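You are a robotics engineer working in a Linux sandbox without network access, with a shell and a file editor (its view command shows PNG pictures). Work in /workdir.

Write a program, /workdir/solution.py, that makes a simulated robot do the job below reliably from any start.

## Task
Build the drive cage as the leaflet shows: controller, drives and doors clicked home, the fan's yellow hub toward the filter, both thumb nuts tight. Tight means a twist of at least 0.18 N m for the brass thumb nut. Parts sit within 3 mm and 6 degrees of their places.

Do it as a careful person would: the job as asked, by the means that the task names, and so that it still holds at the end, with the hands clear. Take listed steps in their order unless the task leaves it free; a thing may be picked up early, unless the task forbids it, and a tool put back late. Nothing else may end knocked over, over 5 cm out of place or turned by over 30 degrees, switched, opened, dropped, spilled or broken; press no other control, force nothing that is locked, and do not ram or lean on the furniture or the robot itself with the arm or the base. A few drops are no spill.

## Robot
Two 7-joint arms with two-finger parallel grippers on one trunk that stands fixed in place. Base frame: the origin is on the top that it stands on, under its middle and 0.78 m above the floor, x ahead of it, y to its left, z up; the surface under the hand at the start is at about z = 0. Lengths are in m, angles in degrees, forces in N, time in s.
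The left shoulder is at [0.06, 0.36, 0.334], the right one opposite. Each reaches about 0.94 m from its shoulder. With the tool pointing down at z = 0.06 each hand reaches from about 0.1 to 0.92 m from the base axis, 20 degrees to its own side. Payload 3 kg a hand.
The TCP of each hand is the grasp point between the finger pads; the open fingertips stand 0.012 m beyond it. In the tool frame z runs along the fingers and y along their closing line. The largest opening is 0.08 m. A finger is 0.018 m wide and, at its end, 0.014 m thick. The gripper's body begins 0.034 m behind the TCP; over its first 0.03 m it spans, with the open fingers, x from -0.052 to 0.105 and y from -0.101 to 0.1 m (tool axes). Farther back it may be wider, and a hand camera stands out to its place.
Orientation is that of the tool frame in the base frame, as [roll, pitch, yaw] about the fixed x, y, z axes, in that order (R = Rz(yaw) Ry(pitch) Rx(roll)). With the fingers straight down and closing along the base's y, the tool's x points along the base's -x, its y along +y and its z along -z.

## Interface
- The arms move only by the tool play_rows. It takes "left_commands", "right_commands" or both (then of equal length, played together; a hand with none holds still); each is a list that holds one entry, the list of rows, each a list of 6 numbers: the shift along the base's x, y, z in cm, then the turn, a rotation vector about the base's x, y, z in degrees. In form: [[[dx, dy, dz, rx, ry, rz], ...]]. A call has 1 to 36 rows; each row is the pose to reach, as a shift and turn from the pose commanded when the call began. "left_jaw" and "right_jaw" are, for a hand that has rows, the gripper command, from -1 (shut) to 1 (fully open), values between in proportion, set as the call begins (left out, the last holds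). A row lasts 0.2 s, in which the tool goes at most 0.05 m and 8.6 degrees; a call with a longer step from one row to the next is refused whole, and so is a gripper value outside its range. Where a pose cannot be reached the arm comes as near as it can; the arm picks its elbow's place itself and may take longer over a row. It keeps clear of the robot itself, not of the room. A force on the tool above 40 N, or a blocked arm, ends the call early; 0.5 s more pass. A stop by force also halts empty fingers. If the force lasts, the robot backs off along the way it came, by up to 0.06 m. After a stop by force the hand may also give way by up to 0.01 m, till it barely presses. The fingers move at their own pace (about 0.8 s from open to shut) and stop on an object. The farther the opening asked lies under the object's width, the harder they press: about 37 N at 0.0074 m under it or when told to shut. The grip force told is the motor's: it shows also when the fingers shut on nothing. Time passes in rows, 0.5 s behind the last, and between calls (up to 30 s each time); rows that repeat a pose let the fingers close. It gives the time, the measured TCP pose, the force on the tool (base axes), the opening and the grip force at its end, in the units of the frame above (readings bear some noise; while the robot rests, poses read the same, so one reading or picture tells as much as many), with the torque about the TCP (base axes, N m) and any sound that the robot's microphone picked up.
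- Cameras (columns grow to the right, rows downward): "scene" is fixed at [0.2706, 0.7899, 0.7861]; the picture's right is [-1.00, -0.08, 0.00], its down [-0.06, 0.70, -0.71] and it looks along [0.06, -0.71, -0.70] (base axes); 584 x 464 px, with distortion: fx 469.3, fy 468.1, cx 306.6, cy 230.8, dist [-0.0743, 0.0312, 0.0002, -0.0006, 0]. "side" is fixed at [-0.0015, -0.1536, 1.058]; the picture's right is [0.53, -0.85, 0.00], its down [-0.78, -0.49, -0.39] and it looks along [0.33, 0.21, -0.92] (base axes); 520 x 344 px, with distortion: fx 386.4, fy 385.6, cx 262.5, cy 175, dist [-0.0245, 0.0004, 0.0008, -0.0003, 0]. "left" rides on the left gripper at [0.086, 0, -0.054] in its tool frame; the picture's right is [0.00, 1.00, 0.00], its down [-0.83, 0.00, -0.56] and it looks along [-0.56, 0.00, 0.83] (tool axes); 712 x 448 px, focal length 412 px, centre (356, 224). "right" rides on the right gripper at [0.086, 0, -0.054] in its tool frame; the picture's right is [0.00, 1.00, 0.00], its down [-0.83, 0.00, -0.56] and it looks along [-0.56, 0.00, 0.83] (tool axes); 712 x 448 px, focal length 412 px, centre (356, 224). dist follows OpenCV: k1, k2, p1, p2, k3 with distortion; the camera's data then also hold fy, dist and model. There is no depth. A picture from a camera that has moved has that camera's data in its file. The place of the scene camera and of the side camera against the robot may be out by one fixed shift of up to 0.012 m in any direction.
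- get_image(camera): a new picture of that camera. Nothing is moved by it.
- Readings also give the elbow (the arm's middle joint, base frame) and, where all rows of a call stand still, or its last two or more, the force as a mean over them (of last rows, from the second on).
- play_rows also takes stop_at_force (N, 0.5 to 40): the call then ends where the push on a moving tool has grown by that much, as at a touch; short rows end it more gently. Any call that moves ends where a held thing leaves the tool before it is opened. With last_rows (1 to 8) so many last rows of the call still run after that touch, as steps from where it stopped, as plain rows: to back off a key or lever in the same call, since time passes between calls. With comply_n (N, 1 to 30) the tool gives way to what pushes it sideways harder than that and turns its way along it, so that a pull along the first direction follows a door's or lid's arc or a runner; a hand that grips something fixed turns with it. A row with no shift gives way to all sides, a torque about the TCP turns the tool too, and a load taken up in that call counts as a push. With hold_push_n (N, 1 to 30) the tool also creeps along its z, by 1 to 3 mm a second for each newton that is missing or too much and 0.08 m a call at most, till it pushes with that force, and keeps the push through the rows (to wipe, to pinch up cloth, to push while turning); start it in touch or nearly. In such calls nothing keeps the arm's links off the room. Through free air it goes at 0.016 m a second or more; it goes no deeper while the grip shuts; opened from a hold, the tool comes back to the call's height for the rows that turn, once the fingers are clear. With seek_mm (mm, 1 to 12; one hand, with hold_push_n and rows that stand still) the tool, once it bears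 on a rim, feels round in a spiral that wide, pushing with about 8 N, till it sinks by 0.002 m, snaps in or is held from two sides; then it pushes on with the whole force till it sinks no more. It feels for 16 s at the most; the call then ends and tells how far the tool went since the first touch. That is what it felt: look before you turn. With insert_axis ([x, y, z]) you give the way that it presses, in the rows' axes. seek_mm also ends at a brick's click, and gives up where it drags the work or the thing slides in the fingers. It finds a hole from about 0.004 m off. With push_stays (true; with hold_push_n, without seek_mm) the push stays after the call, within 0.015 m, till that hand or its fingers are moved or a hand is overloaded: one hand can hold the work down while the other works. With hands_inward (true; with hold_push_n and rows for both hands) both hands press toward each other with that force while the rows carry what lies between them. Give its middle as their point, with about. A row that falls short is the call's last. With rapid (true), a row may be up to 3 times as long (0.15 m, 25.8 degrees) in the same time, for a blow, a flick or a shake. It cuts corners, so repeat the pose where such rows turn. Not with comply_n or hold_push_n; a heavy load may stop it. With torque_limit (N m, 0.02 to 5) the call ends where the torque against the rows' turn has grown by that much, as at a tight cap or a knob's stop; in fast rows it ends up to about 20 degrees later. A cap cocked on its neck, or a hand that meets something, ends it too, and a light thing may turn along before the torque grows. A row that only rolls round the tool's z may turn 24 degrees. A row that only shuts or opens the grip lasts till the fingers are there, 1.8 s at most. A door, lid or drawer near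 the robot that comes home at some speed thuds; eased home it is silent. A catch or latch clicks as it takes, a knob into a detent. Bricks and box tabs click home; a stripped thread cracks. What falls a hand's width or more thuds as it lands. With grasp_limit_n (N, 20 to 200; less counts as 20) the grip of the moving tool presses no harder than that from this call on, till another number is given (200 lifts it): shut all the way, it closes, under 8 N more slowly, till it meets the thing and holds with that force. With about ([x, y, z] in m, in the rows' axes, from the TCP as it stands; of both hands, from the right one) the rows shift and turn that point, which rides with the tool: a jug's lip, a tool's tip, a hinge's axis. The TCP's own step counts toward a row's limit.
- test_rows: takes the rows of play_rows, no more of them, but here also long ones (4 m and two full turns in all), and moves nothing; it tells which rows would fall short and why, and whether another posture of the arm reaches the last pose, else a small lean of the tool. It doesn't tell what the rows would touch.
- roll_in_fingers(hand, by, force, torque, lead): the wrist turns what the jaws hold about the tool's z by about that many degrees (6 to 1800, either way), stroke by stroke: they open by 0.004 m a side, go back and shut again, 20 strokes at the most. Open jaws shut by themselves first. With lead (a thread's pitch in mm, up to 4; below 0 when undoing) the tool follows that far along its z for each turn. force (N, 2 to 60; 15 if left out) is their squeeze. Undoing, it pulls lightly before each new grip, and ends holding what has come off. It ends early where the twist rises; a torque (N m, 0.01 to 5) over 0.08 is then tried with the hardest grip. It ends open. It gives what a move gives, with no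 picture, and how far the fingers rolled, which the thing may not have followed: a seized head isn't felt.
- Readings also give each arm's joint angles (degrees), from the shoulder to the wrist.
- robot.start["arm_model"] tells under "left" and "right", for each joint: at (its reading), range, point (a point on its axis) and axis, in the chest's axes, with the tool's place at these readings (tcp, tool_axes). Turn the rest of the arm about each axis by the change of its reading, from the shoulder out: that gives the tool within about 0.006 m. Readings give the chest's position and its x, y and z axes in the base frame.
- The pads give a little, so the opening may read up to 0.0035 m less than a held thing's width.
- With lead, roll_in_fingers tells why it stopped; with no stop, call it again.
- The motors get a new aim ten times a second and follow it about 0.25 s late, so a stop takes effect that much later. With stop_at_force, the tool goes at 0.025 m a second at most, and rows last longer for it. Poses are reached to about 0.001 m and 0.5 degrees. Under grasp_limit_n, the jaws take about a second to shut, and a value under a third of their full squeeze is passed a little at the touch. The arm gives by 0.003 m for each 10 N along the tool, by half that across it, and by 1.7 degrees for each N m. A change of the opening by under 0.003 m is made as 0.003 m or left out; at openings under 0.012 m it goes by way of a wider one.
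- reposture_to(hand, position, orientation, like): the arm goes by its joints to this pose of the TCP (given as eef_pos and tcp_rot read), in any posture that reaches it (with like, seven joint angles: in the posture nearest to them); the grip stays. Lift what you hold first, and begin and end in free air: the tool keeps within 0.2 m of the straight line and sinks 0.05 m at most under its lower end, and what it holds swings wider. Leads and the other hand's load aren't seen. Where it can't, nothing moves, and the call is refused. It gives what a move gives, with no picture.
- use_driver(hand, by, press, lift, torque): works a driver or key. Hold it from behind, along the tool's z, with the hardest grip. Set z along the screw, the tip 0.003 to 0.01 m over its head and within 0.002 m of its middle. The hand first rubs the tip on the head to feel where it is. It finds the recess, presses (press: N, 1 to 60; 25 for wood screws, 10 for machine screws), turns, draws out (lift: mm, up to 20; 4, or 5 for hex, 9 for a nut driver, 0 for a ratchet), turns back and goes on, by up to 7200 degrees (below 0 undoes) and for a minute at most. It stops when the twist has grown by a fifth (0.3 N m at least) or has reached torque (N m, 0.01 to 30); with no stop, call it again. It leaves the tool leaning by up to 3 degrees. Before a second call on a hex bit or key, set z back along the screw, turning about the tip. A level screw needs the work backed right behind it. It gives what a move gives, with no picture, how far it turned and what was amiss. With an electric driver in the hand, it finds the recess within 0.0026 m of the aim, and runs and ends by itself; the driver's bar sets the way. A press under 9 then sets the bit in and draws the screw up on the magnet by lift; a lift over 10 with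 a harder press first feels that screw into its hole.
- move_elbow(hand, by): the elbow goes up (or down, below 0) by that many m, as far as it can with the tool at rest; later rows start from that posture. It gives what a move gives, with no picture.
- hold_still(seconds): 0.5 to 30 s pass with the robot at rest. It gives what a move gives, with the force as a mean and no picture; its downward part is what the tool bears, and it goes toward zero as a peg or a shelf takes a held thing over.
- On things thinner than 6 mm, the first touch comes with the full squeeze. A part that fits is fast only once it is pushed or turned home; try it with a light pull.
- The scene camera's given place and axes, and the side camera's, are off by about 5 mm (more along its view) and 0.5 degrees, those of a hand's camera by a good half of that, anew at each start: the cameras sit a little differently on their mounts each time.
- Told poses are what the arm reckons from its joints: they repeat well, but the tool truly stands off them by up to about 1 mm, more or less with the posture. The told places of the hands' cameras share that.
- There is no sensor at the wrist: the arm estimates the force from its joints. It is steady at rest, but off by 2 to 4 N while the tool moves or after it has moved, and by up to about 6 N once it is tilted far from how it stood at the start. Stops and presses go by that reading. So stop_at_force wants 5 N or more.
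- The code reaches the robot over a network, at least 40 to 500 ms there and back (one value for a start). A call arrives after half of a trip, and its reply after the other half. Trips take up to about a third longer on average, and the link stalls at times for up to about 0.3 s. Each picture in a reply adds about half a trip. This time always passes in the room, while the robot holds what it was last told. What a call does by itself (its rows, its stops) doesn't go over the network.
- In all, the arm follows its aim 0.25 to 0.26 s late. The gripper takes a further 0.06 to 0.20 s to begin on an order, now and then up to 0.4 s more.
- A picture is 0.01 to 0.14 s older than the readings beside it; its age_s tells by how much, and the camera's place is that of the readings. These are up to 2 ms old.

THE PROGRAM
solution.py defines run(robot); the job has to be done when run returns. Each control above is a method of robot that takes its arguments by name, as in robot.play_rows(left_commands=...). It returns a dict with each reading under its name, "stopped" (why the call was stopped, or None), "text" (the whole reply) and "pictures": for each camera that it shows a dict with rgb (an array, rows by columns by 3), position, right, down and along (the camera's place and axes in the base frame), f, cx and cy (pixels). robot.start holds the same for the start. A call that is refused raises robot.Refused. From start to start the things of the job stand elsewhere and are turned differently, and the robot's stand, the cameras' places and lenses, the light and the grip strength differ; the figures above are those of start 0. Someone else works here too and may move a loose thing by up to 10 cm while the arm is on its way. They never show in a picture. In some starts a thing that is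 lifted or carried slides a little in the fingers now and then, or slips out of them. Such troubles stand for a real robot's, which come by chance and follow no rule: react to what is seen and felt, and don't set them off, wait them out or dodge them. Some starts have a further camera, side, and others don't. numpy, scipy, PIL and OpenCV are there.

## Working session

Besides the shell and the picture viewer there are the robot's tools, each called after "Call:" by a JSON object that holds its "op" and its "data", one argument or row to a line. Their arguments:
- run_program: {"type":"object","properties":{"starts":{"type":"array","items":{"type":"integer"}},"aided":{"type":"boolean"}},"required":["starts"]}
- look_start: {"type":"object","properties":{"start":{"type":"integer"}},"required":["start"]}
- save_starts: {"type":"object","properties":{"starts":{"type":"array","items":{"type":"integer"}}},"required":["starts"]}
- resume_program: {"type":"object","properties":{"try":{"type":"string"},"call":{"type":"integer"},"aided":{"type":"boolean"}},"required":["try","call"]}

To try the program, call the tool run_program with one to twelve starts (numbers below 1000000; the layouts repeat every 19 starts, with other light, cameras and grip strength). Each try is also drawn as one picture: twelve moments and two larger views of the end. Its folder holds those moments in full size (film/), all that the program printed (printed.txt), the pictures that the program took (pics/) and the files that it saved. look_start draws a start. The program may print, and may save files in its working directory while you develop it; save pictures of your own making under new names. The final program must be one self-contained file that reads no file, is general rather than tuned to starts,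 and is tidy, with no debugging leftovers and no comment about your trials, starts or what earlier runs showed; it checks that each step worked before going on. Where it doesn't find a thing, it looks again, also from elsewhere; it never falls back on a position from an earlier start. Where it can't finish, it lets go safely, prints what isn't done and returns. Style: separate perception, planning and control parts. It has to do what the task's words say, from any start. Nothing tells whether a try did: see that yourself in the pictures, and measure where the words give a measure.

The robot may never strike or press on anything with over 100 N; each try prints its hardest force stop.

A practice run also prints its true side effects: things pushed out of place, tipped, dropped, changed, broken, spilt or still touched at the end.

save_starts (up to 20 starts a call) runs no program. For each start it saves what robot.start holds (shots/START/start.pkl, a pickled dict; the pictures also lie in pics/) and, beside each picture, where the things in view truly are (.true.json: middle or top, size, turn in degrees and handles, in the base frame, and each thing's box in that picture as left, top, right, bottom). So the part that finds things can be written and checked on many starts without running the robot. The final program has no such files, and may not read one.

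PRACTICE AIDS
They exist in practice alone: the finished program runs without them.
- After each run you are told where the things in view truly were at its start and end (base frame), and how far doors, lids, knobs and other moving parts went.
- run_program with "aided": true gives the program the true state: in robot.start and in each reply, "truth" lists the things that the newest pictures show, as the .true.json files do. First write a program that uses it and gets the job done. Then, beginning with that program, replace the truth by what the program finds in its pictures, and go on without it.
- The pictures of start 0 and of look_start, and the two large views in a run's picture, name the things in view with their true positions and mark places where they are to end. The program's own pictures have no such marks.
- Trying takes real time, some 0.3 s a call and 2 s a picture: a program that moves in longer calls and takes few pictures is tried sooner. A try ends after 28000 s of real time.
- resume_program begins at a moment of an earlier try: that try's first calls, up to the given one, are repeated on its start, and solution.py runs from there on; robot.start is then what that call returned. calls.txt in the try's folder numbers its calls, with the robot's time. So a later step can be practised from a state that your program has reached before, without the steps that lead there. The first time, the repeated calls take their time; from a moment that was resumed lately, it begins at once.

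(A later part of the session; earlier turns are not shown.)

```bash
cd /workdir; cat src/h_grasps.py; cat src/b_shapes.py
```

```text
# --- Grasps.

class Grasp:
    """How the tool holds a part: its pose in the part's frame, the width between the pads, and the opening
    that the fingers come with. Of the grasps in one family only the best that fits is tried."""

    def __init__(self, hold, width, opening, cost=0.0, family=None, skew=None):
        self.hold, self.width, self.opening, self.cost, self.family = hold, width, opening, cost, family
        self.rough, self.skew = skew is not None, skew or 0.0  # the closing fingers swivel the part by `skew`

    def fits(self, gap):
        """Whether the fingers read as if they held the part this way."""
        if self.rough:
            return 0.0015 < gap < self.opening - 0.003
        return max(0.0015, self.width - 0.0038) < gap < self.width + 0.002

    def released(self):
        """The opening at which the fingers have let go."""
        return self.opening if self.rough else float(np.clip(self.width + RELEASE, LEAST_OPENING, 0.08))


RELEASE, LEAST_OPENING = 0.007, 0.0125
PAD = np.array(grid(np.linspace(-8, 8, 7), [0], np.linspace(-6, 10.5, 12))) * MM


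def pinches(kind, across, faces, patch, points, leans, spares=(12, 8), cost=0.0, least=0.14):
    """Grasps that close along the part's "x" or "y" on two faces. `patch` is their extent in the other two
    axes, where the TCP lies at one of `points`; all in mm. The tool leans about the closing line, and at `least`
    such a share of a pad touches."""
    axis, width, grasps = "xy".index(across), np.ptp(faces) * MM, []
    upright = turn("z", 90 - 90 * axis) @ DOWN
    for (u, v), lean, flip in grid(points, leans, (0, 180)):
        hold = shift(*np.insert([u, v], axis, np.mean(faces)) * MM) @ turn(across, lean) @ upright @ turn("z", flip)
        pad = np.delete(carry(hold, PAD), axis, 1) / MM
        touching = np.all((pad >= np.min(patch, 1)) & (pad <= np.max(patch, 1)), 1).mean()
        if touching >= least:
            grasps += [Grasp(hold, width, min(0.08, width + spare * MM),
                             cost + (1 - touching) + abs(u - points[0][0]) / 100 + 0.15 * rank,
                             (across, faces, lean, flip, round(u / 20))) for rank, spare in enumerate(spares)]
    return [g for g, room in zip(grasps, hand_room(grasps, np.eye(4), HULLS[kind])) if room > 0.8 * MM]


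def hand_room(grasps, pose, room):
    """For each grasp of a part at `pose`, the gap between the open hand and the room."""
    gaps, openings = np.zeros(len(grasps)), np.round([g.opening for g in grasps], 4)
    for opening in np.unique(openings):
        same = np.flatnonzero(openings == opening)
        tools = pose @ np.array([grasps[i].hold for i in same])
        gaps[same] = hand_boxes(opening).at(tools).clearances(room, far=0.004).reshape(len(same), -1).min(1)
    return gaps


def edge_pinches(kind, thickness, length, height):
    """Grasps on the side edges of a plate: from its top end, and from over a face for where it lies flat."""
    middle, patch = np.mean(thickness), (thickness, length)
    return (pinches(kind, "y", pm(35), patch, [(middle, height)], both_ways(22, 45), (10,), 0.8)
            + pinches(kind, "y", pm(35), patch, grid(middle + np.array(both_ways(*np.arange(0.7, 15, 0.7))), [height]),
                      both_ways(66, 75)[1:], (10,), 0.6, least=0.02))


@functools.cache
def grasps_of(kind):
    """Plates are taken by their faces, or else by their edges; doors by the ends of their grip."""
    upright = both_ways(12, 24, 34, 44)
    if kind == "controller":
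        return (pinches(kind, "x", (-4, 4), (pm(19.5), (3, 52.5)), grid((0, 7, -7), (46, 49, 52)), upright, (10, 8))
                + edge_pinches(kind, (-8, 1), pm(55), 46))
    if kind == "drive":
        return (pinches(kind, "x", pm(3.5), (pm(35), pm(50)), grid((0, 12, -12, 24, -24), (43, 47)), upright)
                + edge_pinches(kind, pm(3.5), pm(50), 43))
    if kind == "fan":
        return (pinches(kind, "x", pm(7.5), (pm(35), pm(35)), grid((0, 12, -12), (30,)), upright)
                + edge_pinches(kind, pm(7.5), pm(35), 29))
    if kind == "filter":
        return (pinches(kind, "x", pm(2.5), ((-28, -4), (40, 64)), grid((-16,), (58, 61)), upright)
                + edge_pinches(kind, pm(2.5), (-64, 46), 38))
    if kind == "door":
        return pinches(kind, "y", (-34.3, -2.3), (pm(4), (-0.9, 14.4)), grid([0, *range(-12, 13)], range(7, 19)),
                       both_ways(15, 70, 80, 100, 115), (10, 6))
    if kind == "bar":
        return pinches(kind, "y", pm(9), (pm(110), pm(4)), grid((0, 38, -38, 44, -44), (4, 9.5)), (0,), (10, 7))
    return [Grasp(turn("z", yaw) @ g.hold, g.width, g.opening, g.cost, yaw) for yaw in range(0, 360, 30)
            for g in pinches(kind, "y", pm(12.8), (pm(9), (-2.5, 6.5)), [(0, 7.5), (0, 10)], (0,))[::2]]


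@functools.cache
def skin_of(kind):
    """Points all over a part's surface."""
    shape, random, points = SHAPES[kind], np.random.default_rng(0), [SHAPES[kind].points]
    for eye in grid(*[pm(1)] * 3):
        aims = random.uniform(shape.corners.min(0), shape.corners.max(0), (1500, 3))
        depth = shape.cast(np.array(eye, float), unit(aims - eye))[0]
        points.append((eye + unit(aims - eye) * depth[:, None])[np.isfinite(depth)])
    return np.vstack(points)


def between_pads(points):
    """Those points of the tool's frame that the pads would close on."""
    return points[np.all((points[:, ::2] >= PAD.min(0)[::2]) & (points[:, ::2] <= PAD.max(0)[::2]), 1)]


def pinched(kind, pose):
    """The middle of what lies between the pads, for a part's pose in the tool frame."""
    between = between_pads(carry(pose, skin_of(kind)))
    return (between.min(0) + between.max(0)) / 2 if len(between) else np.zeros(3)


def closing_frames(thing):
    """Yields upright frames at a part's middle whose y is a line along which fingers may close on it, each with a
    name. Where the part lies aslant, they also come tilted so that y is one of its own axes."""
    extents = np.ptp(thing.shape.corners, axis=0) * np.linalg.norm(thing.pose[:2, :3], axis=0)
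    x, y = thing.pose[:2, np.argmax(extents * [1.1, 1, 1])]
    for yaw in range(0, 360, 90):
        level = shift(*carry(thing.pose, thing.shape.centre)) @ turn("z", yaw + np.degrees(np.arctan2(y, x)))
        yield (yaw, "level"), level
        along = level[:3, 1] @ thing.pose[:3, :3]
        own = thing.pose[:3, np.abs(along).argmax()] * np.sign(along[np.abs(along).argmax()])
        if np.abs(along).max() < 0.995:
            ahead = unit(np.cross(own, UP))
            yield (yaw, "tilted"), frame(level[:3, 3], np.c_[ahead, own, np.cross(ahead, own)])


def rim_grasps(nut, family=None):
    """Grasps across a nut's level diameters that lean about them, to get it out of a corner or to turn it over."""
    middle, (x, y, z), grasps = shift(*carry(nut.pose, (0, 0, 2 * MM))), nut.pose[:3, 2], []
    yaws = np.arange(0, 360, 15) if abs(z) > 0.98 else np.degrees(np.arctan2(y, x)) + np.array([0, 180])
    for (index, yaw), lean in grid(enumerate(yaws), (*both_ways(8, 14, 18, 20, 22, 26), 32, 38, 44, 50)):
        own = (index // 2 if len(yaws) > 2 else index, round(lean / 13))
        tool = inverse(nut.pose) @ middle @ turn("z", yaw) @ turn("y", lean) @ DOWN
        grasps += [Grasp(tool @ shift(np.sign(lean) * aside * MM, 0, -depth * MM), 0.0256, 0.04,
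                         1 + np.hypot(aside, depth) / 20, own, skew=0.0)
                   for aside, depth in grid((0, 3, 6), (3, 6, 8.5, 10, 11.5, 13)) if family in (None, own)]
    return grasps


def rough_grasps(thing, family=None):
    """Grasps from above on whatever edges a part offers as it lies: good enough to move it to a better spot."""
    if thing.kind == "nut":
        return rim_grasps(thing, family)
    skin, grasps = carry(thing.pose, skin_of(thing.kind)), []
    leans, alongs = both_ways(10, 20, 34, 46), both_ways(0.12, 0.3, 0.5, 0.7)
    for (name, base), lean, along in grid(closing_frames(thing), leans, alongs):
        if family and family[1:3] != (name, lean):
            continue
        local = carry(inverse(base), skin) - [along * thing.shape.radius, 0, 0]
        top = local[np.abs(local[:, 0]) < 8 * MM, 2].max(initial=0.0)
        for depth in (8, 2, -3, -6):
            tool = base @ shift(along * thing.shape.radius, 0, top - depth * MM) @ turn("y", lean) @ DOWN
            cost = 2 + abs(along) / 2 + (tool[2, 3] - skin[:, 2].min()) * 10
            grasps += closings(thing, tool, carry(inverse(tool), skin), cost, ("rough", name, lean))
    return [g for g, room in zip(grasps, hand_room(grasps, np.eye(4), HULLS[thing.kind])) if room > -MM]


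def closings(thing, tool, skin, cost, family):
    """The ways for the fingers to close on what a tool pose has between its pads: square on, or so that they
    swivel it. `skin` is in the tool's frame."""
    between, grasps = between_pads(skin), []
    if len(between) < 15 or not 3 * MM < np.ptp(between[:, 1]) < 0.072:
        return grasps
    low, high = between[:, 1].min(), between[:, 1].max()
    first, second = (between[np.abs(between[:, 1] - face) < 0.6 * MM][:, ::2] for face in (low, high))
    askew = np.linalg.norm(first[:, None] - second, axis=2).min() / (high - low)
    cost += askew + np.abs(np.r_[first, second][:, 0].mean()) * 50
    for skew, spare in grid(both_ways(5, 12, 20, 30), (14, 9)):
        slant = abs(np.tan(np.radians(skew)))
        opening = (high - low) * np.hypot(1, slant) + (spare + 18 * slant) * MM
        if askew < 0.45 and slant * (high - low) < 0.011 and opening < 0.084:
            hold = inverse(thing.pose) @ swivelled(tool @ shift(y=(low + high) / 2), skew)
            grasps.append(Grasp(hold, high - low, min(0.08, round(opening, 3)), cost + slant + 2 / spare,
                                (*family, skew), skew))
    return grasps


# --- The shapes. The cage's x runs from the controller to the filter, its y to the studs' side and
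# --- its z up from the table. Each part has the cage's axes when it is in place.

COLOURS = {  # as an upward face looks where the table shows as TABLE_GREY
    "black": (42, 41, 42), "slate": (58, 58, 61), "green": (54, 138, 68), "red": (120, 38, 34),
    "yellow": (170, 145, 28), "white": (180, 175, 165), "blue": (42, 85, 154), "orange": (180, 86, 42),
    "brass": (140, 115, 48), "steel": (111, 116, 128), "silver": (150, 150, 152), "grey": (128, 128, 130),
    "tan": (100, 92, 75), "shade": (19, 24, 21), "finger": (200, 205, 210), "paper": (200, 188, 172),
}
TABLE_GREY = 102.0
RIM, POST_TOP, STUD_TOP = 128.0, 135.8, 156.0
STUDS = ((-100.0, 22.0), (100.0, 22.0))
BAYS = (-50.0, -26.0, -2.0, 22.0)
GUIDES = [(-76.0, 2.2, "red")] + [(x, 7.6, "green") for x in BAYS] + [(52.0, 15.6, "yellow"), (80.0, 5.6, "white")]


def cage_shape():
    solids = [box(pm(104), pm(38), (10, 18), "shade", plain=True), box(pm(124), pm(52), (0, 10), "tan", plain=True)]
    for s in (-1, 1):
        solids += [box(pm(106), (38 * s, 40 * s), (10, RIM - 1.7), "steel"),
                   box((104 * s, 106 * s), pm(38), (10, RIM - 1.7), "steel"),
                   prism([(35.4 * s, 122), (35.4 * s, 126), (37.4 * s, RIM), (40.1 * s, RIM), (40.1 * s, 126.5),
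                          (38 * s, 122)], 0, pm(94), "black"),
                   box(pm(94), (37.8 * s, 38 * s), (18, 122), "shade", plain=True)]
        for (x, width, colour), t in grid(GUIDES, (-1, 1)):
            inner, outer = x + t * width / 2, x + t * (width / 2 + 3.2)
            solids.append(prism([(inner, 18), (inner, RIM - 2.4), (inner + 2.2 * t, RIM - 0.1), (outer, RIM - 1.1),
                                 (outer, 18)], 1, (30.8 * s, 35.6 * s), colour))
    for x, y in STUDS:
        solids += [box((x - 6.5, x + 6.5), (y - 9, y + 9), (105, POST_TOP), "steel", bevel=0.8),
                   disc((x, y), 3, 2, (POST_TOP, STUD_TOP), "silver", sides=8, plain=True)]
    return Shape(solids, spacing=2.5)


def fingers_shape(gap):
    """Both fingers in the tool frame at an opening."""
    solids = []
    for s in (-1, 1):
        face = gap / MM / 2
        solids += [box(pm(9.2), (s * (face + 2.5), s * (face + 9.1)), (-3, 8.9), "black"),
                   box(pm(9.2), (s * face, s * (face + 2.5)), (-3, 8.9), "black", plain=True),
                   box(pm(9.2), (s * face, s * (face + 9.1)), (-7, -3), "black", plain=True),
                   box(pm(9.2), (s * (face + 9.1), s * (face + 13.7)), (-7, 8.9), "finger", plain=True),
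                   prism([(s * (face + 7), -6.5), (s * (face + 14), -6.5), (s * (face + 26), -24),
                          (s * (face + 26), -36), (s * (face + 16), -36), (s * (face + 16), -22)],
                         0, pm(10.5), "finger", plain=True)]
    return Shape(solids, spacing=1.0)


def rest_shape(half_length, half_width, height, *holders):
    """A plate with holders, each given by its x and y ranges."""
    return Shape([box(pm(half_length), pm(half_width), (0, 8), "grey")]
                 + [box(xs, ys, (8, height), "grey", plain=True) for xs, ys in holders], spacing=4)


CAGE = cage_shape()
CAGE_DEPTHS = Shape([box(pm(104), pm(38), (10, 85), "shade", plain=True)])  # too dark to show a part's edges
SHAPES = {
    "cage": CAGE,
    "leaflet": Shape([prism([(-93, 0), (-90, 0), (53, 265), (50, 265)], 0, pm(210), "paper")], spacing=10),
    "drive rest": rest_shape(98, 50, 28, *[((x - 7, x + 7), pm(39)) for x in (-78, -43, -12, 18, 48, 78)]),
    "fan rest": rest_shape(105, 50, 20, ((66, 88), pm(39)),
                           *[((x - 6.5, x + 6.5), pm(39)) for x in (-79, -43, -7, 29)]),
    "bar rest": rest_shape(120, 40, 15, *[((x - 4, x + 4), (7, 33)) for x in pm(61)]),
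    "controller": Shape([box((-4, -2.4), pm(35), pm(55), "red"),
                         box((-2.4, 4), pm(19.5), (3, 52.5), "slate", plain=True),
                         box((-4.05, -2.35), pm(28), (-55.05, -49), "yellow")]
                        + [box((-2.5, -2.35), (y - 6, y + 6), (-25.5, -11.5), "slate") for y in (-16, 0, 16)]),
    "drive": Shape([box(pm(3.5), pm(35), (-44.7, 50), "slate", bevel=1.0),
                    box(pm(3.55), (-30, -14), (-30.3, 50.05), "green"),
                    box((3, 3.55), (-9, 31.5), (-23, 37.5), "silver")]
                   + [box(pm(3.5), ys, (-50, -44), "slate", bevel=1.0) for ys in ((-35, -30), (8, 35))]),
    "fan": Shape([prism(clipped(35, 35, 1.8), 0, pm(7.5), "slate", bevel=0.3),
                  disc((0, 0), 12.9, 0, (7, 7.55), "yellow")]),
    "filter": Shape([box(pm(2.5), pm(35), (-64, 45.5), "white", bevel=0.8),
                     box(pm(2.5), (-27.8, -4), (45.5, 64.2), "white", bevel=0.8),
                     box(pm(2.55), pm(28.8), (-5.7, 36.8), "slate"),
                     box(pm(2.55), pm(28.8), (-55, -12.8), "slate")]),
    "door": Shape([box(pm(11), pm(40), (-8.7, -0.9), "black", bevel=1.0),
                   box(pm(3.5), pm(34.7), (-14.5, -8.7), "black"),
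                   box(pm(4), (-34.3, -2.3), (-0.9, 14.4), "blue", bevel=1.0)]),
    "bar": Shape([prism(clipped(110, 9, 1.2), 2, pm(4), "orange", bevel=0.3)]
                 + [disc((x, 0), 3.4, 2, pm(4.02), "shade", sides=12) for x in pm(100)]),
    "nut": Shape([disc((0, 0), 12.8, 2, (-2.5, 6.5), "brass", sides=20),
                  disc((0, 0), 6, 2, (-6.5, -2.5), "brass", sides=12, plain=True)]
                 + [disc((0, 0), 3.3, 2, (6 * s, 6.52 * s), "shade", sides=12) for s in (-1, 1)]),
}
PARTS = ("bar", "door", "controller", "filter", "drive", "fan", "nut")  # the easiest to tell first
RESTS = {"controller": ("drive rest", (42, 0)), "fan": ("fan rest", (-77, 0)), "bar": ("bar rest", (0, -20))}


class Place:
    """Where a part belongs in the cage's frame. It meets the cage at the height `mouth`, and may be let go
    up to `drop` above its place; `symmetries` are turns that leave it the same."""

    def __init__(self, kind, position, mouth, drop, clicks=False, symmetries=(np.eye(4),)):
        self.kind, self.pose, self.clicks, self.symmetries = kind, shift(*np.array(position) * MM), clicks, symmetries
        self.entry = mouth * MM - SHAPES[kind].corners[:, 2].min() - self.pose[2, 3]
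        self.drop = drop * MM


def leaflet_places():
    """All places in the leaflet's order."""
    return ([Place("controller", (-72.8, 0, 75), RIM, 80, clicks=True)]
            + [Place("drive", (x, 0, 70), RIM, 80, clicks=True) for x in BAYS]
            + [Place("fan", (52, 0, 97), RIM, 40), Place("filter", (80, 0, 84), RIM, 80)]
            + [Place("door", (x, 0, 136.7), RIM, 0, clicks=True) for x in BAYS]
            + [Place("bar", (0, STUDS[0][1], POST_TOP + 4), STUD_TOP, 9, symmetries=(np.eye(4), turn("z", 180)))]
            + [Place("nut", (x, y, POST_TOP + 14.5), STUD_TOP, 6, symmetries=[turn("z", a) for a in range(0, 360, 30)])
               for x, y in STUDS])
```

```bash
cd /workdir; cat src/i_planner.py
```

```text
# --- Ways for the arms.

CRUISE = 0.19  # nothing but the leaflet is higher than this
HOVER = 0.008  # a part is lined up this far over its mouth
LIFT = 0.025  # a part that is picked up is raised this far with care
FINGERTIP = 0.0122
NUT_OPENING, NUT_HOLD = 0.036, 0.0105  # the fingers around a nut on its stud, and the TCP over its middle
NUT_START = 0.005  # a nut meets the thread a little more than this over its seat
PRESS_POINTS = {"controller": (-3.2, 0, 55), "drive": (0, 0, 50), "fan": (0, 0, 35), "filter": (0, -16, 64.2),
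                "door": (0, -11, 14.4), "bar": (0, 0, 4)}
AIMS = ("ready", "upright", "elsewhere")  # why a part is set down: to go in next, to turn it, or only to free it
ROUTE_MARGIN, LINK_MARGIN, HAND_MARGIN, ARMS_MARGIN = 0.015, 0.005, 0.0008, 0.015
MOST_LEAN = 52  # degrees from straight down
DRAG = 0.045  # how far a part that no hand can take is dragged at a time
PATIENCE = 10.0  # seconds of computing after which a search for ways makes do with what it has
BODY_MARGIN = 0.032  # the robot may stop a wrist that comes this near to its mast or to the other arm's base
PARKING_SPOTS = ((0.4, 0.42, 0.42), (0.3, 0.42, 0.55), (0.25, 0.42, 0.7), (0.25, 0.3, 0.7), (0.3, 0.58, 0.62))


def trace(start, *goals, step=0.012, turn_step=6.0):
    """Poses in even steps along straight lines through the goals."""
    poses = []
    for goal in goals:
        distance, angle = gap_between(start, goal)
        count = int(max(1, np.ceil(distance / step), np.ceil(angle / turn_step)))
        poses += blend(start, goal, np.arange(1, count + 1) / count)
        start = goal
    return poses


def joint_trace(a, b):
    """Postures in even steps from one to another."""
    return a + np.linspace(0, 1, 2 + int(np.abs(b - a).max() / 4))[:, None] * (b - a)


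def raised(pose, gear, height=CRUISE):
    """The pose straight above, at which all of the gear is at least at that height."""
    return shift(z=max(0.0, height - gear.at(pose).bottom())) @ pose


def spread_out(postures, apart):
    """Those postures that differ by so many degrees from all before them."""
    kept = np.ones(len(postures), bool)
    for index, posture in enumerate(postures):
        if kept[index]:
            kept[index + 1:] &= np.abs(postures[index + 1:] - posture).max(1) > apart
    return postures[kept]


def patiently(options, seconds=PATIENCE):
    """Yields options until so much time has been spent on them."""
    end = time.process_time() + seconds
    return itertools.takewhile(lambda _: time.process_time() < end, options)


def lean_of(tool):
    return 180 - tilt_of(tool)


def resting(kind, pose):
    """The pose in which a part is turned the same way, and touches the table under the origin."""
    turned = frame((0, 0, 0), pose[:3, :3])
    return shift(z=-carry(turned, SHAPES[kind].corners)[:, 2].min()) @ turned


class Way:
    """A stretch of tool poses. The arm comes to the first one through free air with `gear` (its hand and load),
    and goes on in straight lines; `checks` are pairs of boxes (hand, room) that must stay apart there."""

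    def __init__(self, arm, poses, gear, checks=()):
        self.arm, self.poses, self.gear, self.checks = arm, poses, gear, checks
        self.postures, self.cost, self.effort = None, np.inf, np.inf  # the effort leaves out the journey to it


class Planner:
    def __init__(self, scene, arms):
        self.scene, self.arms = scene, arms
        self.stows = {arm: self.find_stows(arm) for arm in arms}

    def room(self, without=()):
        return sum((arm.body.base for arm in self.arms), self.scene.boxes(without))

    def partner(self, arm):
        return next(other for other in self.arms if other is not arm)

    @staticmethod
    def sweep(arm, postures, gear):
        """The room that an arm and its gear take in some postures, without the shoulder."""
        return arm.body.boxes(postures, slice(1, None)) + gear.at(arm.linkage.state(postures)[0])

    def whole_sweep(self, arm, postures, gear):
        return self.sweep(arm, postures, gear) + arm.body.boxes(postures, slice(1))

    def find_stows(self, arm):
        """Postures in which an arm can wait, the easiest first, each with the room that it takes."""
        postures = [spread_out(arm.linkage.postures(shift(x, y * arm.side, z) @ DOWN), 18) for x, y, z in PARKING_SPOTS]
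        costs = np.concatenate([arm.linkage.strain(q) + 0.12 * rank for rank, q in enumerate(postures)])
        return [(q, self.sweep(arm, q, hand_boxes(0.08)), arm.body.boxes(q, slice(1)))
                for q in np.vstack(postures)[np.argsort(costs)][:np.sum(costs < 1.6)] if abs(q[0]) < 100]

    def free_stows(self, arm, avoid, room):
        """Yields the rank and posture of each stow that stays clear of both rooms."""
        for rank, (posture, limb, shoulder) in enumerate(self.stows[arm]):
            if avoid.clears(shoulder) and avoid.clears(limb) and limb.clears(room, 0.02):
                yield rank, posture

    def hindrance(self, way, postures, room):
        """What it costs to get the other arm out of a way; infinite where that can't be done."""
        needed = self.whole_sweep(way.arm, postures, way.gear).grown(ARMS_MARGIN / MM + 4)
        return next((0.3 * (rank > 0) for rank, _ in self.free_stows(self.partner(way.arm), needed, room)), np.inf)

    def paths(self, way, starts):
        return way.arm.linkage.follow(starts, trace(way.poses[0], *way.poses[1:], step=0.04, turn_step=10))

    def solve(self, way, room, avoid=None):
        """Chooses the postures for a way. Returns it, or None where there are none. The other arm is taken to
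        stand aside, unless the room that it keeps is given as `avoid`."""
        arm, linkage, room = way.arm, way.arm.linkage, room + (avoid or NO_BOXES)
        headroom = way.gear.at(way.poses[0]).clearance(room, far=ROUTE_MARGIN + 0.003)
        if headroom < 0.007 or not all(hand.clears(around, HAND_MARGIN) for hand, around in way.checks):
            return None
        paths = self.paths(way, spread_out(linkage.postures(way.poses[0]), 8))
        journeys = np.abs(paths[:, 0] - arm.q).max(1) / 300
        costs = (linkage.strain(paths.reshape(-1, 7)).reshape(paths.shape[:2]).max(1) + journeys
                 + 30 * (ROUTE_MARGIN + 0.003 - headroom))
        for batch in np.split(np.argsort(costs), [2, 12]):
            batch = batch[costs[batch] < min(way.cost, 4.0)]
            gaps = arm.body.gaps(paths[batch], room, ROUTE_MARGIN + 0.003)
            for index, gap in zip(batch, gaps):
                cost = costs[index] + 30 * (ROUTE_MARGIN + 0.003 - gap[0])
                if (gap.min() > LINK_MARGIN and gap[0] > 0.007 and cost < way.cost
                        and (avoid is None or avoid.clears(arm.body.boxes(paths[index], slice(1))))):
                    wrist = arm.body.boxes(paths[index], slice(3, None))
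                    cost += 60 * (BODY_MARGIN - wrist.clearance(self.partner(arm).body.base + MAST, BODY_MARGIN))
                    cost += 0.0 if avoid else self.hindrance(way, paths[index], room)
                    if cost < way.cost:
                        way.postures, way.cost, way.effort = paths[index], cost, cost - journeys[index]
        return way if way.postures is not None else None

    def shortcut(self, way, room):
        """The postures of a short straight move to the start of a way, where that does as well as a route."""
        arm = way.arm
        distance, angle = gap_between(arm.aim, way.poses[0])
        if distance > 0.2 or angle > 45:
            return None
        paths = self.paths(Way(arm, [arm.aim] + way.poses, way.gear), arm.q)
        onward = paths[:, -len(way.postures):].reshape(-1, 7)
        margin = min(ROUTE_MARGIN, arm.gear().at([arm.aim, way.poses[0]]).clearance(room) - MM)
        if (not len(paths) or arm.linkage.strain(onward).max() > way.cost + 0.3
                or arm.body.gaps(paths, room, 0.01).min() < LINK_MARGIN
                or not arm.gear().at(trace(arm.aim, way.poses[0])).clears(room, margin)):
            return None
        return paths[0]

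    # Routes through free air: straight lines in the joints.

    def passable(self, arm, a, b, gear, room, margin):
        postures = joint_trace(a, b)
        points = arm.linkage.state(postures)[0][:, :3, 3]
        line = unit(points[-1] - points[0])
        along = np.clip((points - points[0]) @ line, 0, np.linalg.norm(points[-1] - points[0]))
        return (np.linalg.norm(points - points[0] - np.outer(along, line), axis=1).max() < 0.17
                and points[:, 2].min() > points[[0, -1], 2].min() - 0.035
                and self.sweep(arm, postures, gear).clears(room, margin))

    def stopovers(self, arm, goal, gear, room, count):
        """Free postures that a route to the goal may pass through: above both ends, and around the line between."""
        lifted = [q for end in (arm.q, goal) for tool in arm.linkage.state(end)[0] for path in arm.linkage.follow(
            end, [shift(z=z) @ tool for z in (0.04, 0.08, 0.12, 0.16)]) for q in path[2::2]]
        random = np.random.default_rng(count)
        shares = random.uniform(-0.1, 1.1, (6 * count, 1))
        spread = np.array([18, 18, 14, 18, 14, 18, 20]) * np.linspace(0.4, 1.0 + count / 60, len(shares))[:, None]
        postures = arm.q + shares * (goal - arm.q) + spread * random.normal(size=spread.shape)
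        tools, most = arm.linkage.state(postures)[0], max(1.6, *arm.linkage.strain(np.array([arm.q, goal])))
        postures = postures[(arm.linkage.leeway(postures) > 8) & (tools[:, 2, 2] < -0.4) & (tools[:, 2, 3] > CRUISE)
                            & (arm.linkage.strain(postures) < most)]
        postures = [*lifted, *(stow[0] for stow in self.stows[arm][:3]), *postures]
        return list(itertools.islice((q for q in postures if self.sweep(arm, q, gear).clears(room, 0.02)), count))

    def route(self, arm, goal, gear, room, banned=()):
        """The postures by which the arm gets to a goal posture, or None. It doesn't begin with a banned one."""
        margin = min(ROUTE_MARGIN, self.sweep(arm, np.array([arm.q, goal]), gear).clearance(room) - 0.002)
        if margin < -0.012:
            return None
        if not banned and self.passable(arm, arm.q, goal, gear, room, margin):
            return [goal]
        for count in (40, 120):
            stops = [arm.q, goal] + self.stopovers(arm, goal, gear, room, count)
            queue, reached = [(0.0, 0.0, [0])], set()
            while queue:
                _, cost, path = heapq.heappop(queue)
                a, b = stops[path[-2:][0]], stops[path[-1]]
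                if (path[-1] in reached or len(path) == 2 and any(np.abs(b - q).max() < 1 for q in banned)
                        or len(path) > 1 and not self.passable(arm, a, b, gear, room, margin)):
                    continue
                if path[-1] == 1:
                    return [stops[i] for i in path[1:]]
                reached.add(path[-1])
                for index in set(range(len(stops))) - reached:
                    total = cost + 30 + np.abs(stops[index] - b).max()
                    onward = np.abs(goal - stops[index]).max() + 30 * (index != 1)
                    heapq.heappush(queue, (total + 1.3 * onward, total, path + [index]))
        return None

    # Ways to look, to stand aside, to pick and to place.

    def viewings(self, arm, target, views, blinds=NO_BOXES, avoid=None):
        """Yields the ways to those views (distance, heading, pitch from straight down) that can be taken."""
        room = self.room([self.partner(arm).load])
        for distance, yaw, pitch in views:
            optic = np.degrees(np.arccos(arm.mount[2, 2]))
            tool = turn("z", yaw) @ turn("y", optic - pitch) @ DOWN
            camera = tool @ arm.mount
            tool[:3, 3] = target - distance * camera[:3, 2] - camera[:3, 3]
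            ray = Boxes.spanning((pm(1), pm(1), (20, distance / MM - 60))).at(tool @ arm.mount)
            if ray.clears(blinds):
                way = self.solve(Way(arm, [tool], arm.gear()), room, avoid)
                if way and way.cost < 2.0:
                    yield way

    def observings(self, way, place):
        """Yields ways for the other hand to see a part that comes along a way into its place, by its face."""
        other, cage = self.partner(way.arm), self.scene.cage
        target = carry(cage.pose, [*place.pose[:2, 3], RIM * MM + 0.03])
        yaw = -other.side * abs(heading(cage.pose))
        views = [(d, yaw + more, pitch) for pitch, more, d in grid((55, 45), (0, 20, -20, 45, -45), (0.33, 0.4))]
        avoid = (self.sweep(way.arm, way.postures, way.gear) + way.arm.boxes()).grown(12)
        return self.viewings(other, target, views, PALM.at(way.poses[1]), avoid)

    def parkings(self, arm, avoid):
        """Yields ways to postures that leave the room `avoid` free."""
        for _, posture in self.free_stows(arm, avoid, self.room([arm.load])):
            way = Way(arm, list(arm.linkage.state(posture)[0]), arm.gear())
            way.postures, way.cost = posture[None], -np.inf
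            yield way

    def picking(self, arm, thing, grasp):
        """The way to a grasp from where the hand's camera sees it, and up again: aslant where something hangs over
        the hand, and outward close to the arm's own base."""
        tool, hand = thing.pose @ grasp.hold, hand_boxes(grasp.opening)
        room, others, gear = self.room(), self.room([thing]), HULLS[thing.kind].at(inverse(grasp.hold)) + hand
        back, outward = -tool[:3, 2], (tool[:3, 3] - arm.linkage.shoulder)[:2]
        lifted, top = shift(z=LIFT) @ tool, raised(tool, gear)
        aslant = shift(*back[:2] * min(0.15, (top - lifted)[2, 3] / back[2])) @ top
        if (not hand.at(trace(lifted, top)).clears(others, 2 * MM)
                and gear.at(trace(lifted, aslant)).clears(others, 2 * MM)):
            top = aslant
        options = [(away, top, hand) for away in (back * max(0.11, 0.2 - tool[2, 3]), back * 0.11,
                                                  unit(back + UP) * 0.12, UP * 0.12)]
        if np.linalg.norm(outward) < 0.28:
            options += [(back * far, shift(*unit(outward) * 0.13) @ top, gear) for far in (0.11, 0.07)]
        for away, end, rising in options:
            entry = shift(*away) @ tool
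            checks = [(hand.at(trace(entry, tool)), room), (hand.at(lifted) + rising.at(trace(lifted, end)), others)]
            if way := self.solve(Way(arm, [entry, tool, lifted, end], hand, checks), room):
                return way
        return None

    def lowest_rise(self, arm, grasp, place, seated):
        """How far over its seat a part still is where the hand can take it no lower; None if that is too high."""
        rises = np.arange(place.drop, (NUT_START if place.kind == "nut" else 0) - 1e-6, -MM)
        hands = hand_boxes(grasp.released()).at([shift(z=z) @ seated @ grasp.hold for z in rises])
        free = hands.clearances(self.room([arm.load]), far=0.004).reshape(len(rises), -1).min(1)
< truncated lines 266-294 >
...[thing.kind]) * MM + FINGERTIP * UP, []
        for arm, yaw in grid(self.arms, (90, -90, 0, 180)):
            home = thing.pose @ shift(*point) @ turn("z", yaw) @ DOWN
            touch = shift(z=max(rise, 0.0)) @ home
            checks = [(hand.at(shift(z=-2 * MM) @ home), self.room([thing]))]
            ways.append(Way(arm, [raised(touch, hand), touch, home], hand_boxes(arm.gap), checks))
        return self.handiest(ways, last)

    def screwing(self, nut, rise, last):
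        """The way of open fingers down around a nut on its stud, with room for the wrist to roll."""
        hand, ways = hand_boxes(NUT_OPENING), []
        for arm, yaw in grid(self.arms, range(0, 360, 45)):
            tool = shift(*nut.pose[:3, 3]) @ shift(z=max(rise, 0.0) + NUT_HOLD) @ turn("z", yaw) @ DOWN
            ways.append(Way(arm, [raised(tool, hand), tool], hand + ROLLING))
        return self.handiest(ways, last)

    def lowerings(self, arm, thing):
        """Yields ways straight down onto free spots of the table, for a part whose hold isn't known."""
        room, others, size = self.room([thing]), self.neighbours(thing), thing.shape.radius / MM
        gear = hand_boxes(arm.gap) + Boxes.spanning((pm(size), pm(size), (0, 2 * size)))
        for spots in np.split(self.free_spots(arm, thing), [4, 10]):
            for lean, spot, yaw in grid(both_ways(25), spots, both_ways(45, 90, 135) + (180,)):
                tool = shift(*spot) @ turn("z", yaw) @ turn("y", lean) @ DOWN
                tool = shift(z=2 * MM - hand_boxes(0.08).at(tool).bottom()) @ tool
                down = trace(shift(z=0.2) @ tool, tool)
                checks = [(hand_boxes(0.08).at(down), room), (arm.gear().grown(10).at(down), others)]
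                if way := self.solve(Way(arm, [raised(tool, gear, 0.05), tool], arm.gear(), checks), room):
                    yield way

    def grasp_options(self, thing, arms, grasps=None, margin=1.3 * HAND_MARGIN):
        """Triples of a cost, an arm and a grasp that leaves the hand clear of everything, the likeliest first."""
        grasps = grasps_of(thing.kind) if grasps is None else grasps
        grasps, best = [grasp for grasp in grasps if lean_of(thing.pose @ grasp.hold) < MOST_LEAN], {}
        for grasp, gap in zip(grasps, hand_room(grasps, thing.pose, self.room([thing]))):
            cost = grasp.cost + (lean_of(thing.pose @ grasp.hold) / 50) ** 2 + max(0.0, 0.002 - gap) * 100
            if gap > margin and cost < best.get(grasp.family, (np.inf,))[0]:
                best[grasp.family] = cost, grasp
        options = [(cost + max(0.0, -thing.pose[1, 3] * arm.side) * 3 + self.distrust(thing, arm, grasp), arm, grasp)
                   for cost, grasp in best.values() for arm in arms]
        return sorted(options, key=lambda option: option[0])

    @staticmethod
    def distrust(thing, arm, grasp):
        """What counts against a grasp from the failed tries of the same one, and of any from the same direction."""
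        return sum(0.6 * (tried.family == grasp.family) + 0.6 * (tried.hold[:3, 2] @ grasp.hold[:3, 2] > 0.985)
                   for other, tried in thing.tries if other is arm)

    def grasp_again(self, arm, thing, grasp, planned):
        """The grasp of the same family for a part that was seen anew; None if the part is far from where it was
        planned for, or if none fits."""
        if thing.kind == "nut":
            thing.pose = thing.pose @ turn("z", heading(inverse(thing.pose) @ planned))
        distance, angle = gap_between(planned, thing.pose)
        if distance > 0.015 or angle > 12:
            return None
        family = [g for g in (rough_grasps(thing, grasp.family) if grasp.rough else grasps_of(thing.kind))
                  if g.family == grasp.family and gap_between(thing.pose @ g.hold, planned @ grasp.hold)[1] < 15]
        options = self.grasp_options(thing, [arm], family) or self.grasp_options(thing, [arm], family, HAND_MARGIN / 2)
        return options[0][2] if options else None

    def fetching(self, thing, place, arms, last=None, enough=0.0):
        """The best arm, grasp and way to pick a part so that it can go straight into its place."""
        best = (np.inf, None)
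        for cost, arm, grasp in self.grasp_options(thing, arms):
            cost += 0.0 if arm is last else 0.3
            if cost + 0.5 < best[0]:
                placing = self.placing(arm, thing.kind, grasp, place)
                way = placing and self.picking(arm, thing, grasp)
                if way and cost + way.cost + placing.cost < best[0]:
                    best = cost + way.cost + placing.cost, (thing, grasp, way)
                    if best[0] < enough:
                        break
        return best

    def next_pick(self, things, place, last):
        """The part, grasp and way to pick next: for the place if one will do, else to set it down in a better way.
        None if no hand can take any of the things."""
        plan = min((self.fetching(thing, place, self.arms, last) for thing in things), key=lambda option: option[0])[1]
        if plan:
            return plan
        for limit, aim in grid((1.6, np.inf), AIMS):
            rough, options = aim == "elsewhere" or place.kind == "nut", []
            for thing in things:
                if not (thing.set_down and aim == "elsewhere" and limit < np.inf):
                    grasps = rough_grasps(thing) if rough else None
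                    options += [(*option, thing) for option in self.grasp_options(thing, self.arms, grasps)]
            for _, thing, grasp, way in patiently(self.easiest_first(options, aim), 2 * PATIENCE):
                if way.effort < limit and self.setting_down(way.arm, thing, grasp, place, aim):
                    return thing, grasp, way
        return None

    def easiest_first(self, options, aim):
        """Yields the options (cost, arm, grasp, thing) that serve an aim with their ways, by their total cost."""
        solved = []
        for cost, arm, grasp, thing in patiently(sorted(options, key=lambda option: option[0]), 2 * PATIENCE):
            while solved and solved[0][0] < cost + 0.8:
                yield solved.pop(0)
            way = self.stances_for(thing, grasp, aim) and self.picking(arm, thing, grasp)
            if way:
                solved = sorted(solved + [(cost + way.cost, thing, grasp, way)], key=lambda option: option[0])
        yield from solved

    @staticmethod
    def stances_for(thing, grasp, aim):
        """The poses at the table's origin in which a grasp can set a part down for an aim, the most upright first.
        A nut is turned about the fingers' line as far as it will go, and then tips onto its rim or its hub."""
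        tilt, anyhow = tilt_of(thing.pose), aim == "elsewhere"
        if thing.kind == "nut" and grasp.rough:
            limit = {"ready": 62, "upright": min(105, tilt - 30), "elsewhere": 181}[aim]
            poses = [resting("nut", turn("y", lean) @ DOWN @ inverse(grasp.hold)) for lean in range(-50, 51, 2)]
            poses = sorted((p for p in poses if tilt_of(p) < limit and (not anyhow or stays("nut", p))), key=tilt_of)
        else:
            limit = {"ready": 45 if thing.kind == "door" else 95, "upright": tilt - 10, "elsewhere": tilt + 10}[aim]
            poses = [s.pose for s in sorted(STANCES[thing.kind], key=lambda s: s.tilt) if s.steady and s.tilt < limit]
            if anyhow and tilt > 20:
                poses.append(resting(thing.kind, thing.pose))
        hand, fall = hand_boxes(grasp.released()), 15 * MM if anyhow and thing.kind not in ("door", "nut") else 2 * MM
        poses = (p for p in poses if lean_of(p @ grasp.hold) < MOST_LEAN and hand.at(p @ grasp.hold).bottom() > -fall)
        return list(itertools.islice(poses, 1 if thing.kind == "nut" else None))

    def neighbours(self, thing):
        """The room of all else that stands on the table."""
        fixed = sum((arm.body.base for arm in self.arms), MAST + Boxes.dots(self.scene.clutter))
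        return sum((other.boxes() for other in self.scene.things if other is not thing), fixed)

    def free_spots(self, arm, thing):
        """Points on the table with room around them: those that have the most and lie well for the arm first."""
        (near, far), (right, left) = self.scene.extent
        xs, ys = np.arange(max(near, 0.15), far - 0.08, 0.03), np.arange(right + 0.08, left - 0.08, 0.03)
        points = np.array(grid(xs, ys))
        probes = Boxes.spanning((pm(1), pm(1), (2, 100))).at([shift(x, y) for x, y in points])
        gaps, spots = probes.clearances(self.neighbours(thing), far=0.12), []
        costs = (np.linalg.norm(points - [0.48, 0.25 * arm.side], axis=1) - 3 * gaps
                 + 0.5 * np.linalg.norm(points - thing.pose[:2, 3], axis=1) + 0.3 * (gaps < thing.shape.radius + 0.015))
        for index in np.argsort(costs):
            apart = all(np.linalg.norm(points[index] - spot) > 0.07 for spot in spots)
            if apart and gaps[index] > thing.shape.radius / 2 + 0.02:
                spots.append(points[index])
        return np.reshape(spots, (-1, 2))

    def setting_down(self, arm, thing, grasp, place, aim):
        """A pose on the table that serves an aim, and the way to set the part down in it; None if there is none."""
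        room, others, hand = self.room([thing]), self.neighbours(thing), hand_boxes(grasp.released())
        gear, now = hand + HULLS[thing.kind].at(inverse(grasp.hold)), thing.pose @ grasp.hold
        best, tolerated, end = (np.inf, None), 2.2, time.process_time() + PATIENCE
        for stance, spot in grid(self.stances_for(thing, grasp, aim), self.free_spots(arm, thing)[:12]):
            poses = [shift(*spot) @ turn("z", yaw) @ stance for yaw in range(0, 360, 30)]
            for pose in sorted(poses, key=lambda p: gap_between(p @ grasp.hold, now)[1]):
                tool = shift(z=max(0.8 * MM, MM - hand.at(pose @ grasp.hold).bottom())) @ pose @ grasp.hold
                entry, away = raised(tool, gear, 0.1), tool @ shift(z=-0.11)
                checks = [(hand.at(trace(entry, tool, away)), room), (HULLS[thing.kind].grown(12).at(pose), others)]
                way = time.process_time() < end and self.solve(Way(arm, [entry, tool, away], gear, checks), room)
                if way and way.effort < 1.3 and way.cost + 0.9 < best[0]:
                    effort = self.effort_from(thing, pose, place, aim) if stays(thing.kind, pose) else 1.0
                    cost = way.cost + (min(effort, 2.5) if aim == "elsewhere" else effort) + sum(
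                        np.all(np.array(gap_between(pose, former)) < (0.05, 45)) for former in thing.set_down)
                    best = (cost, (pose, way)) if cost < best[0] else best
            if best[0] < tolerated:
                break
            tolerated += 0.4 * (best[1] is not None)
        return best[1]

    def effort_from(self, thing, pose, place, aim):
        """How hard it is to pick a part up from a pose: for its place, or else to turn it more upright."""
        now, thing.pose = thing.pose, pose
        try:
            plan = self.fetching(thing, place, self.arms, enough=3.0)[1]
            if plan:
                hands = hand_boxes(plan[1].opening).at([shift(z=0.01) @ tool for tool in plan[2].poses])
                return plan[2].effort + 150 * (0.008 - hands.clearance(self.room([thing]), far=0.008))
            if aim == "ready":
                return np.inf
            options = [(*option, thing) for option in self.grasp_options(thing, self.arms)]
            return next((0.5 + way.effort for *_, way in self.easiest_first(options, "upright")), np.inf)
        finally:
            thing.pose = now

    def drag_shifts(self, thing):
        """Shifts over the table that run a part into nothing, those that leave the most room around it first."""
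        others, hull, (low, high) = self.neighbours(thing), thing.boxes(), np.transpose(self.scene.extent)
        now, down, shifts = min(hull.clearance(others), 0.0), shift(z=MM - hull.bottom()), []
        for yaw in range(0, 360, 20):
            step = shift(*turn("z", yaw)[:3, 0] * DRAG)
            end = carry(step @ thing.pose, thing.shape.centre)[:2]
            on_table = np.all((end > low + 0.08) & (end < high - 0.08))
            if on_table and hull.at(trace(np.eye(4), step)).clears(others, now - MM):
                gap = hull.at(down @ step).clearance(others, far=0.1)
                shifts.append((gap + 0.05 * min(np.linalg.norm(end), 0.45), step))
        return [step for _, step in sorted(shifts, key=lambda option: -option[0])]

    @staticmethod
    def touches(thing):
        """Poses in which shut fingertips bear on top of a part; upright ones near its middle first."""
        skin, middle, points = carry(thing.pose, skin_of(thing.kind)), carry(thing.pose, thing.shape.centre), []
        for point in middle[:2] + np.array(grid(*[both_ways(0.012, 0.024, 0.036, 0.048, 0.07)] * 2)):
            around = [skin[np.linalg.norm(skin[:, :2] - point - offset, axis=1) < 0.004, 2].max(initial=-1.0)
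                      for offset in grid(*[pm(0.005)] * 2)]
            if min(around) > 0 and np.ptp(around) < 0.005:
                points.append([*point, np.mean(around)])
        leans = (*both_ways(21, 27), 45)
        tools = [turn("z", yaw) @ turn("y", lean) @ DOWN for yaw, lean in grid(range(0, 360, 15), leans)]
        tips = [finger_boxes(0.0).at(tool).corners().reshape(-1, 3) for tool in tools]
        tools = [shift(*-tip[tip[:, 2] < tip[:, 2].min() + MM].mean(0)) @ tool for tool, tip in zip(tools, tips)]
        touches = sorted((shift(*point) @ tool for point, tool in grid(points, tools)),
                         key=lambda touch: 15 * np.linalg.norm(touch[:2, 3] - middle[:2]) + lean_of(touch) / 50)
        return np.reshape(touches, (-1, 4, 4))

    def next_drag(self, things):
        """The first of some things that can be dragged, and the way to do it; None if there is none."""
        return next(((thing, way) for thing in things if (way := self.dragging(thing))), None)

    def dragging(self, thing):
        """The way of shut fingertips onto a part and along with it into more room: above it, on it, and moved."""
        hand, room = hand_boxes(0.0), self.room([thing])

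        def gaps(poses):
            return hand.at(poses).clearances(room, far=0.005).reshape(len(poses), len(hand)).min(1)

        touches = self.touches(thing)
        touches = touches[gaps(touches) > 3 * MM]
        for step in patiently(self.drag_shifts(thing)[:8], 3 * PATIENCE):
            for touch in touches[gaps(step @ touches) > 3 * MM][:30]:
                poses = [raised(touch, hand), touch, step @ touch, raised(step @ touch, hand)]
                checks = [(hand.at(trace(*poses)), room)]
                if way := self.handiest([Way(arm, poses, hand, checks) for arm in self.arms], None):
                    return way
        return None
```

```bash
cd /workdir; cat /tmp/flat.py; sed -n 266,296p src/i_planner.py; grep -n "STANCES" -A22 src/d_search.py | sed -n 1,70p
```

```text
import sys; sys.argv=['x']
exec(open('/workdir/dev/sim.py').read())
print_=lambda *a: sys.stdout.write(' '.join(map(fmt,a))+'\n')
def prep(j):
    P=j.planner; line='cage %s '%(j.scene.cage.pose[:2,3]*1e3).round()
    for pi in (0,1,4,5,6):
        place=j.places[pi]; t=j.scene.of_kind(place.kind)[-1]
        for si in (1,2):
            t.pose=STANCES[place.kind][si].placed(.55,.45,0,0); O=P.grasp_options(t,j.arms[:1])
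            j.scene.things.remove(t)
            c=[min([w.cost for _,_,g in O if (w:=P.placing(a,place.kind,g,place))],default=9.9) for a in j.arms]
            j.scene.things.append(t); line+=' %s%d%s %.1f/%.1f'%(place.kind[:2],pi,'+-'[si-1],*c)
        t.pose=j.scene.cage.pose@place.pose; t.place=place
    print_(line.replace('9.9',' - ')); raise SystemExit
for k in (0,1,2,3,4,6,9,12,15):
    try: simulate(k,prepare=prep)
    except SystemExit: pass
        count = np.cumprod(free > 1.5 * HAND_MARGIN).sum()
        return rises[count - 1] if count else None

    def placing(self, arm, kind, grasp, place, symmetries=None):
        """The way that brings a held part over its place and as far down as the hand can go."""
        if grasp.rough or kind == "nut" and lean_of(grasp.hold) > 9:
            return None
        room, hand = self.room([arm.load]), hand_boxes(grasp.released())
        gear, best = hand + HULLS[kind].at(inverse(grasp.hold)), None
        for symmetry in symmetries or place.symmetries:
            seated = self.scene.cage.pose @ place.pose @ symmetry
            rise = self.lowest_rise(arm, grasp, place, seated)
            if rise is not None:
                lowest, hover = (shift(z=z) @ seated @ grasp.hold for z in (rise, place.entry + HOVER))
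                entry = raised(hover, gear)
                way = self.solve(Way(arm, [entry, hover, lowest], gear, [(hand.at(trace(entry, hover)), room)]), room)
                if way and (best is None or way.cost < best.cost):
                    way.symmetry, best = symmetry, way
        return best

    def handiest(self, ways, last):
        """Of some ways the one that is easiest, with the arm that was used last if that will do."""
        room = self.room()
        return min(filter(None, (self.solve(way, room) for way in ways)), default=None,
                   key=lambda way: way.cost + (way.arm is not last) + gap_between(way.arm.aim, way.poses[0])[1] / 100)

    def pressing(self, thing, rise, last):
        """The way of shut fingertips onto a part that stands over its seat: above it, touching it, and home."""
        hand, point, ways = hand_boxes(0.0), np.array(PRESS_POINTS[thing.kind]) * MM + FINGERTIP * UP, []
        for arm, yaw in grid(self.arms, (90, -90, 0, 180)):
            home = thing.pose @ shift(*point) @ turn("z", yaw) @ DOWN
214:STANCES = {
215-    "cage": lying("cage", (-76, -33, 127), "red", (0,)),
216-    "leaflet": lying("leaflet", (180, -80, 25), "paper", (0,)),
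217-    "controller": lying("controller", (-3.2, 27, 50), "red", (0, 90, -90)),
218-    "drive": lying("drive", (0, -22, 49), "green", (0, 90, -90)),
219-    "fan": lying("fan", (0, 0, 33), "dark", (0, 90, -90)),
220-    "filter": lying("filter", (0, -16, 61), "white", (0, 90, -90)),
221-    "door": lying("door", (0, -18, 8), "blue", (90, -90, 35, -35, 115, -115, 0)),
222-    "bar": lying("bar", (0, 0, 4), "orange", (0,), yaws=180),
223-    "nut": lying("nut", (8, 0, 5), "gold", (0,), yaws=12) + lying("nut", (8, 0, -1), "gold", (180,), yaws=12),
224-}
```

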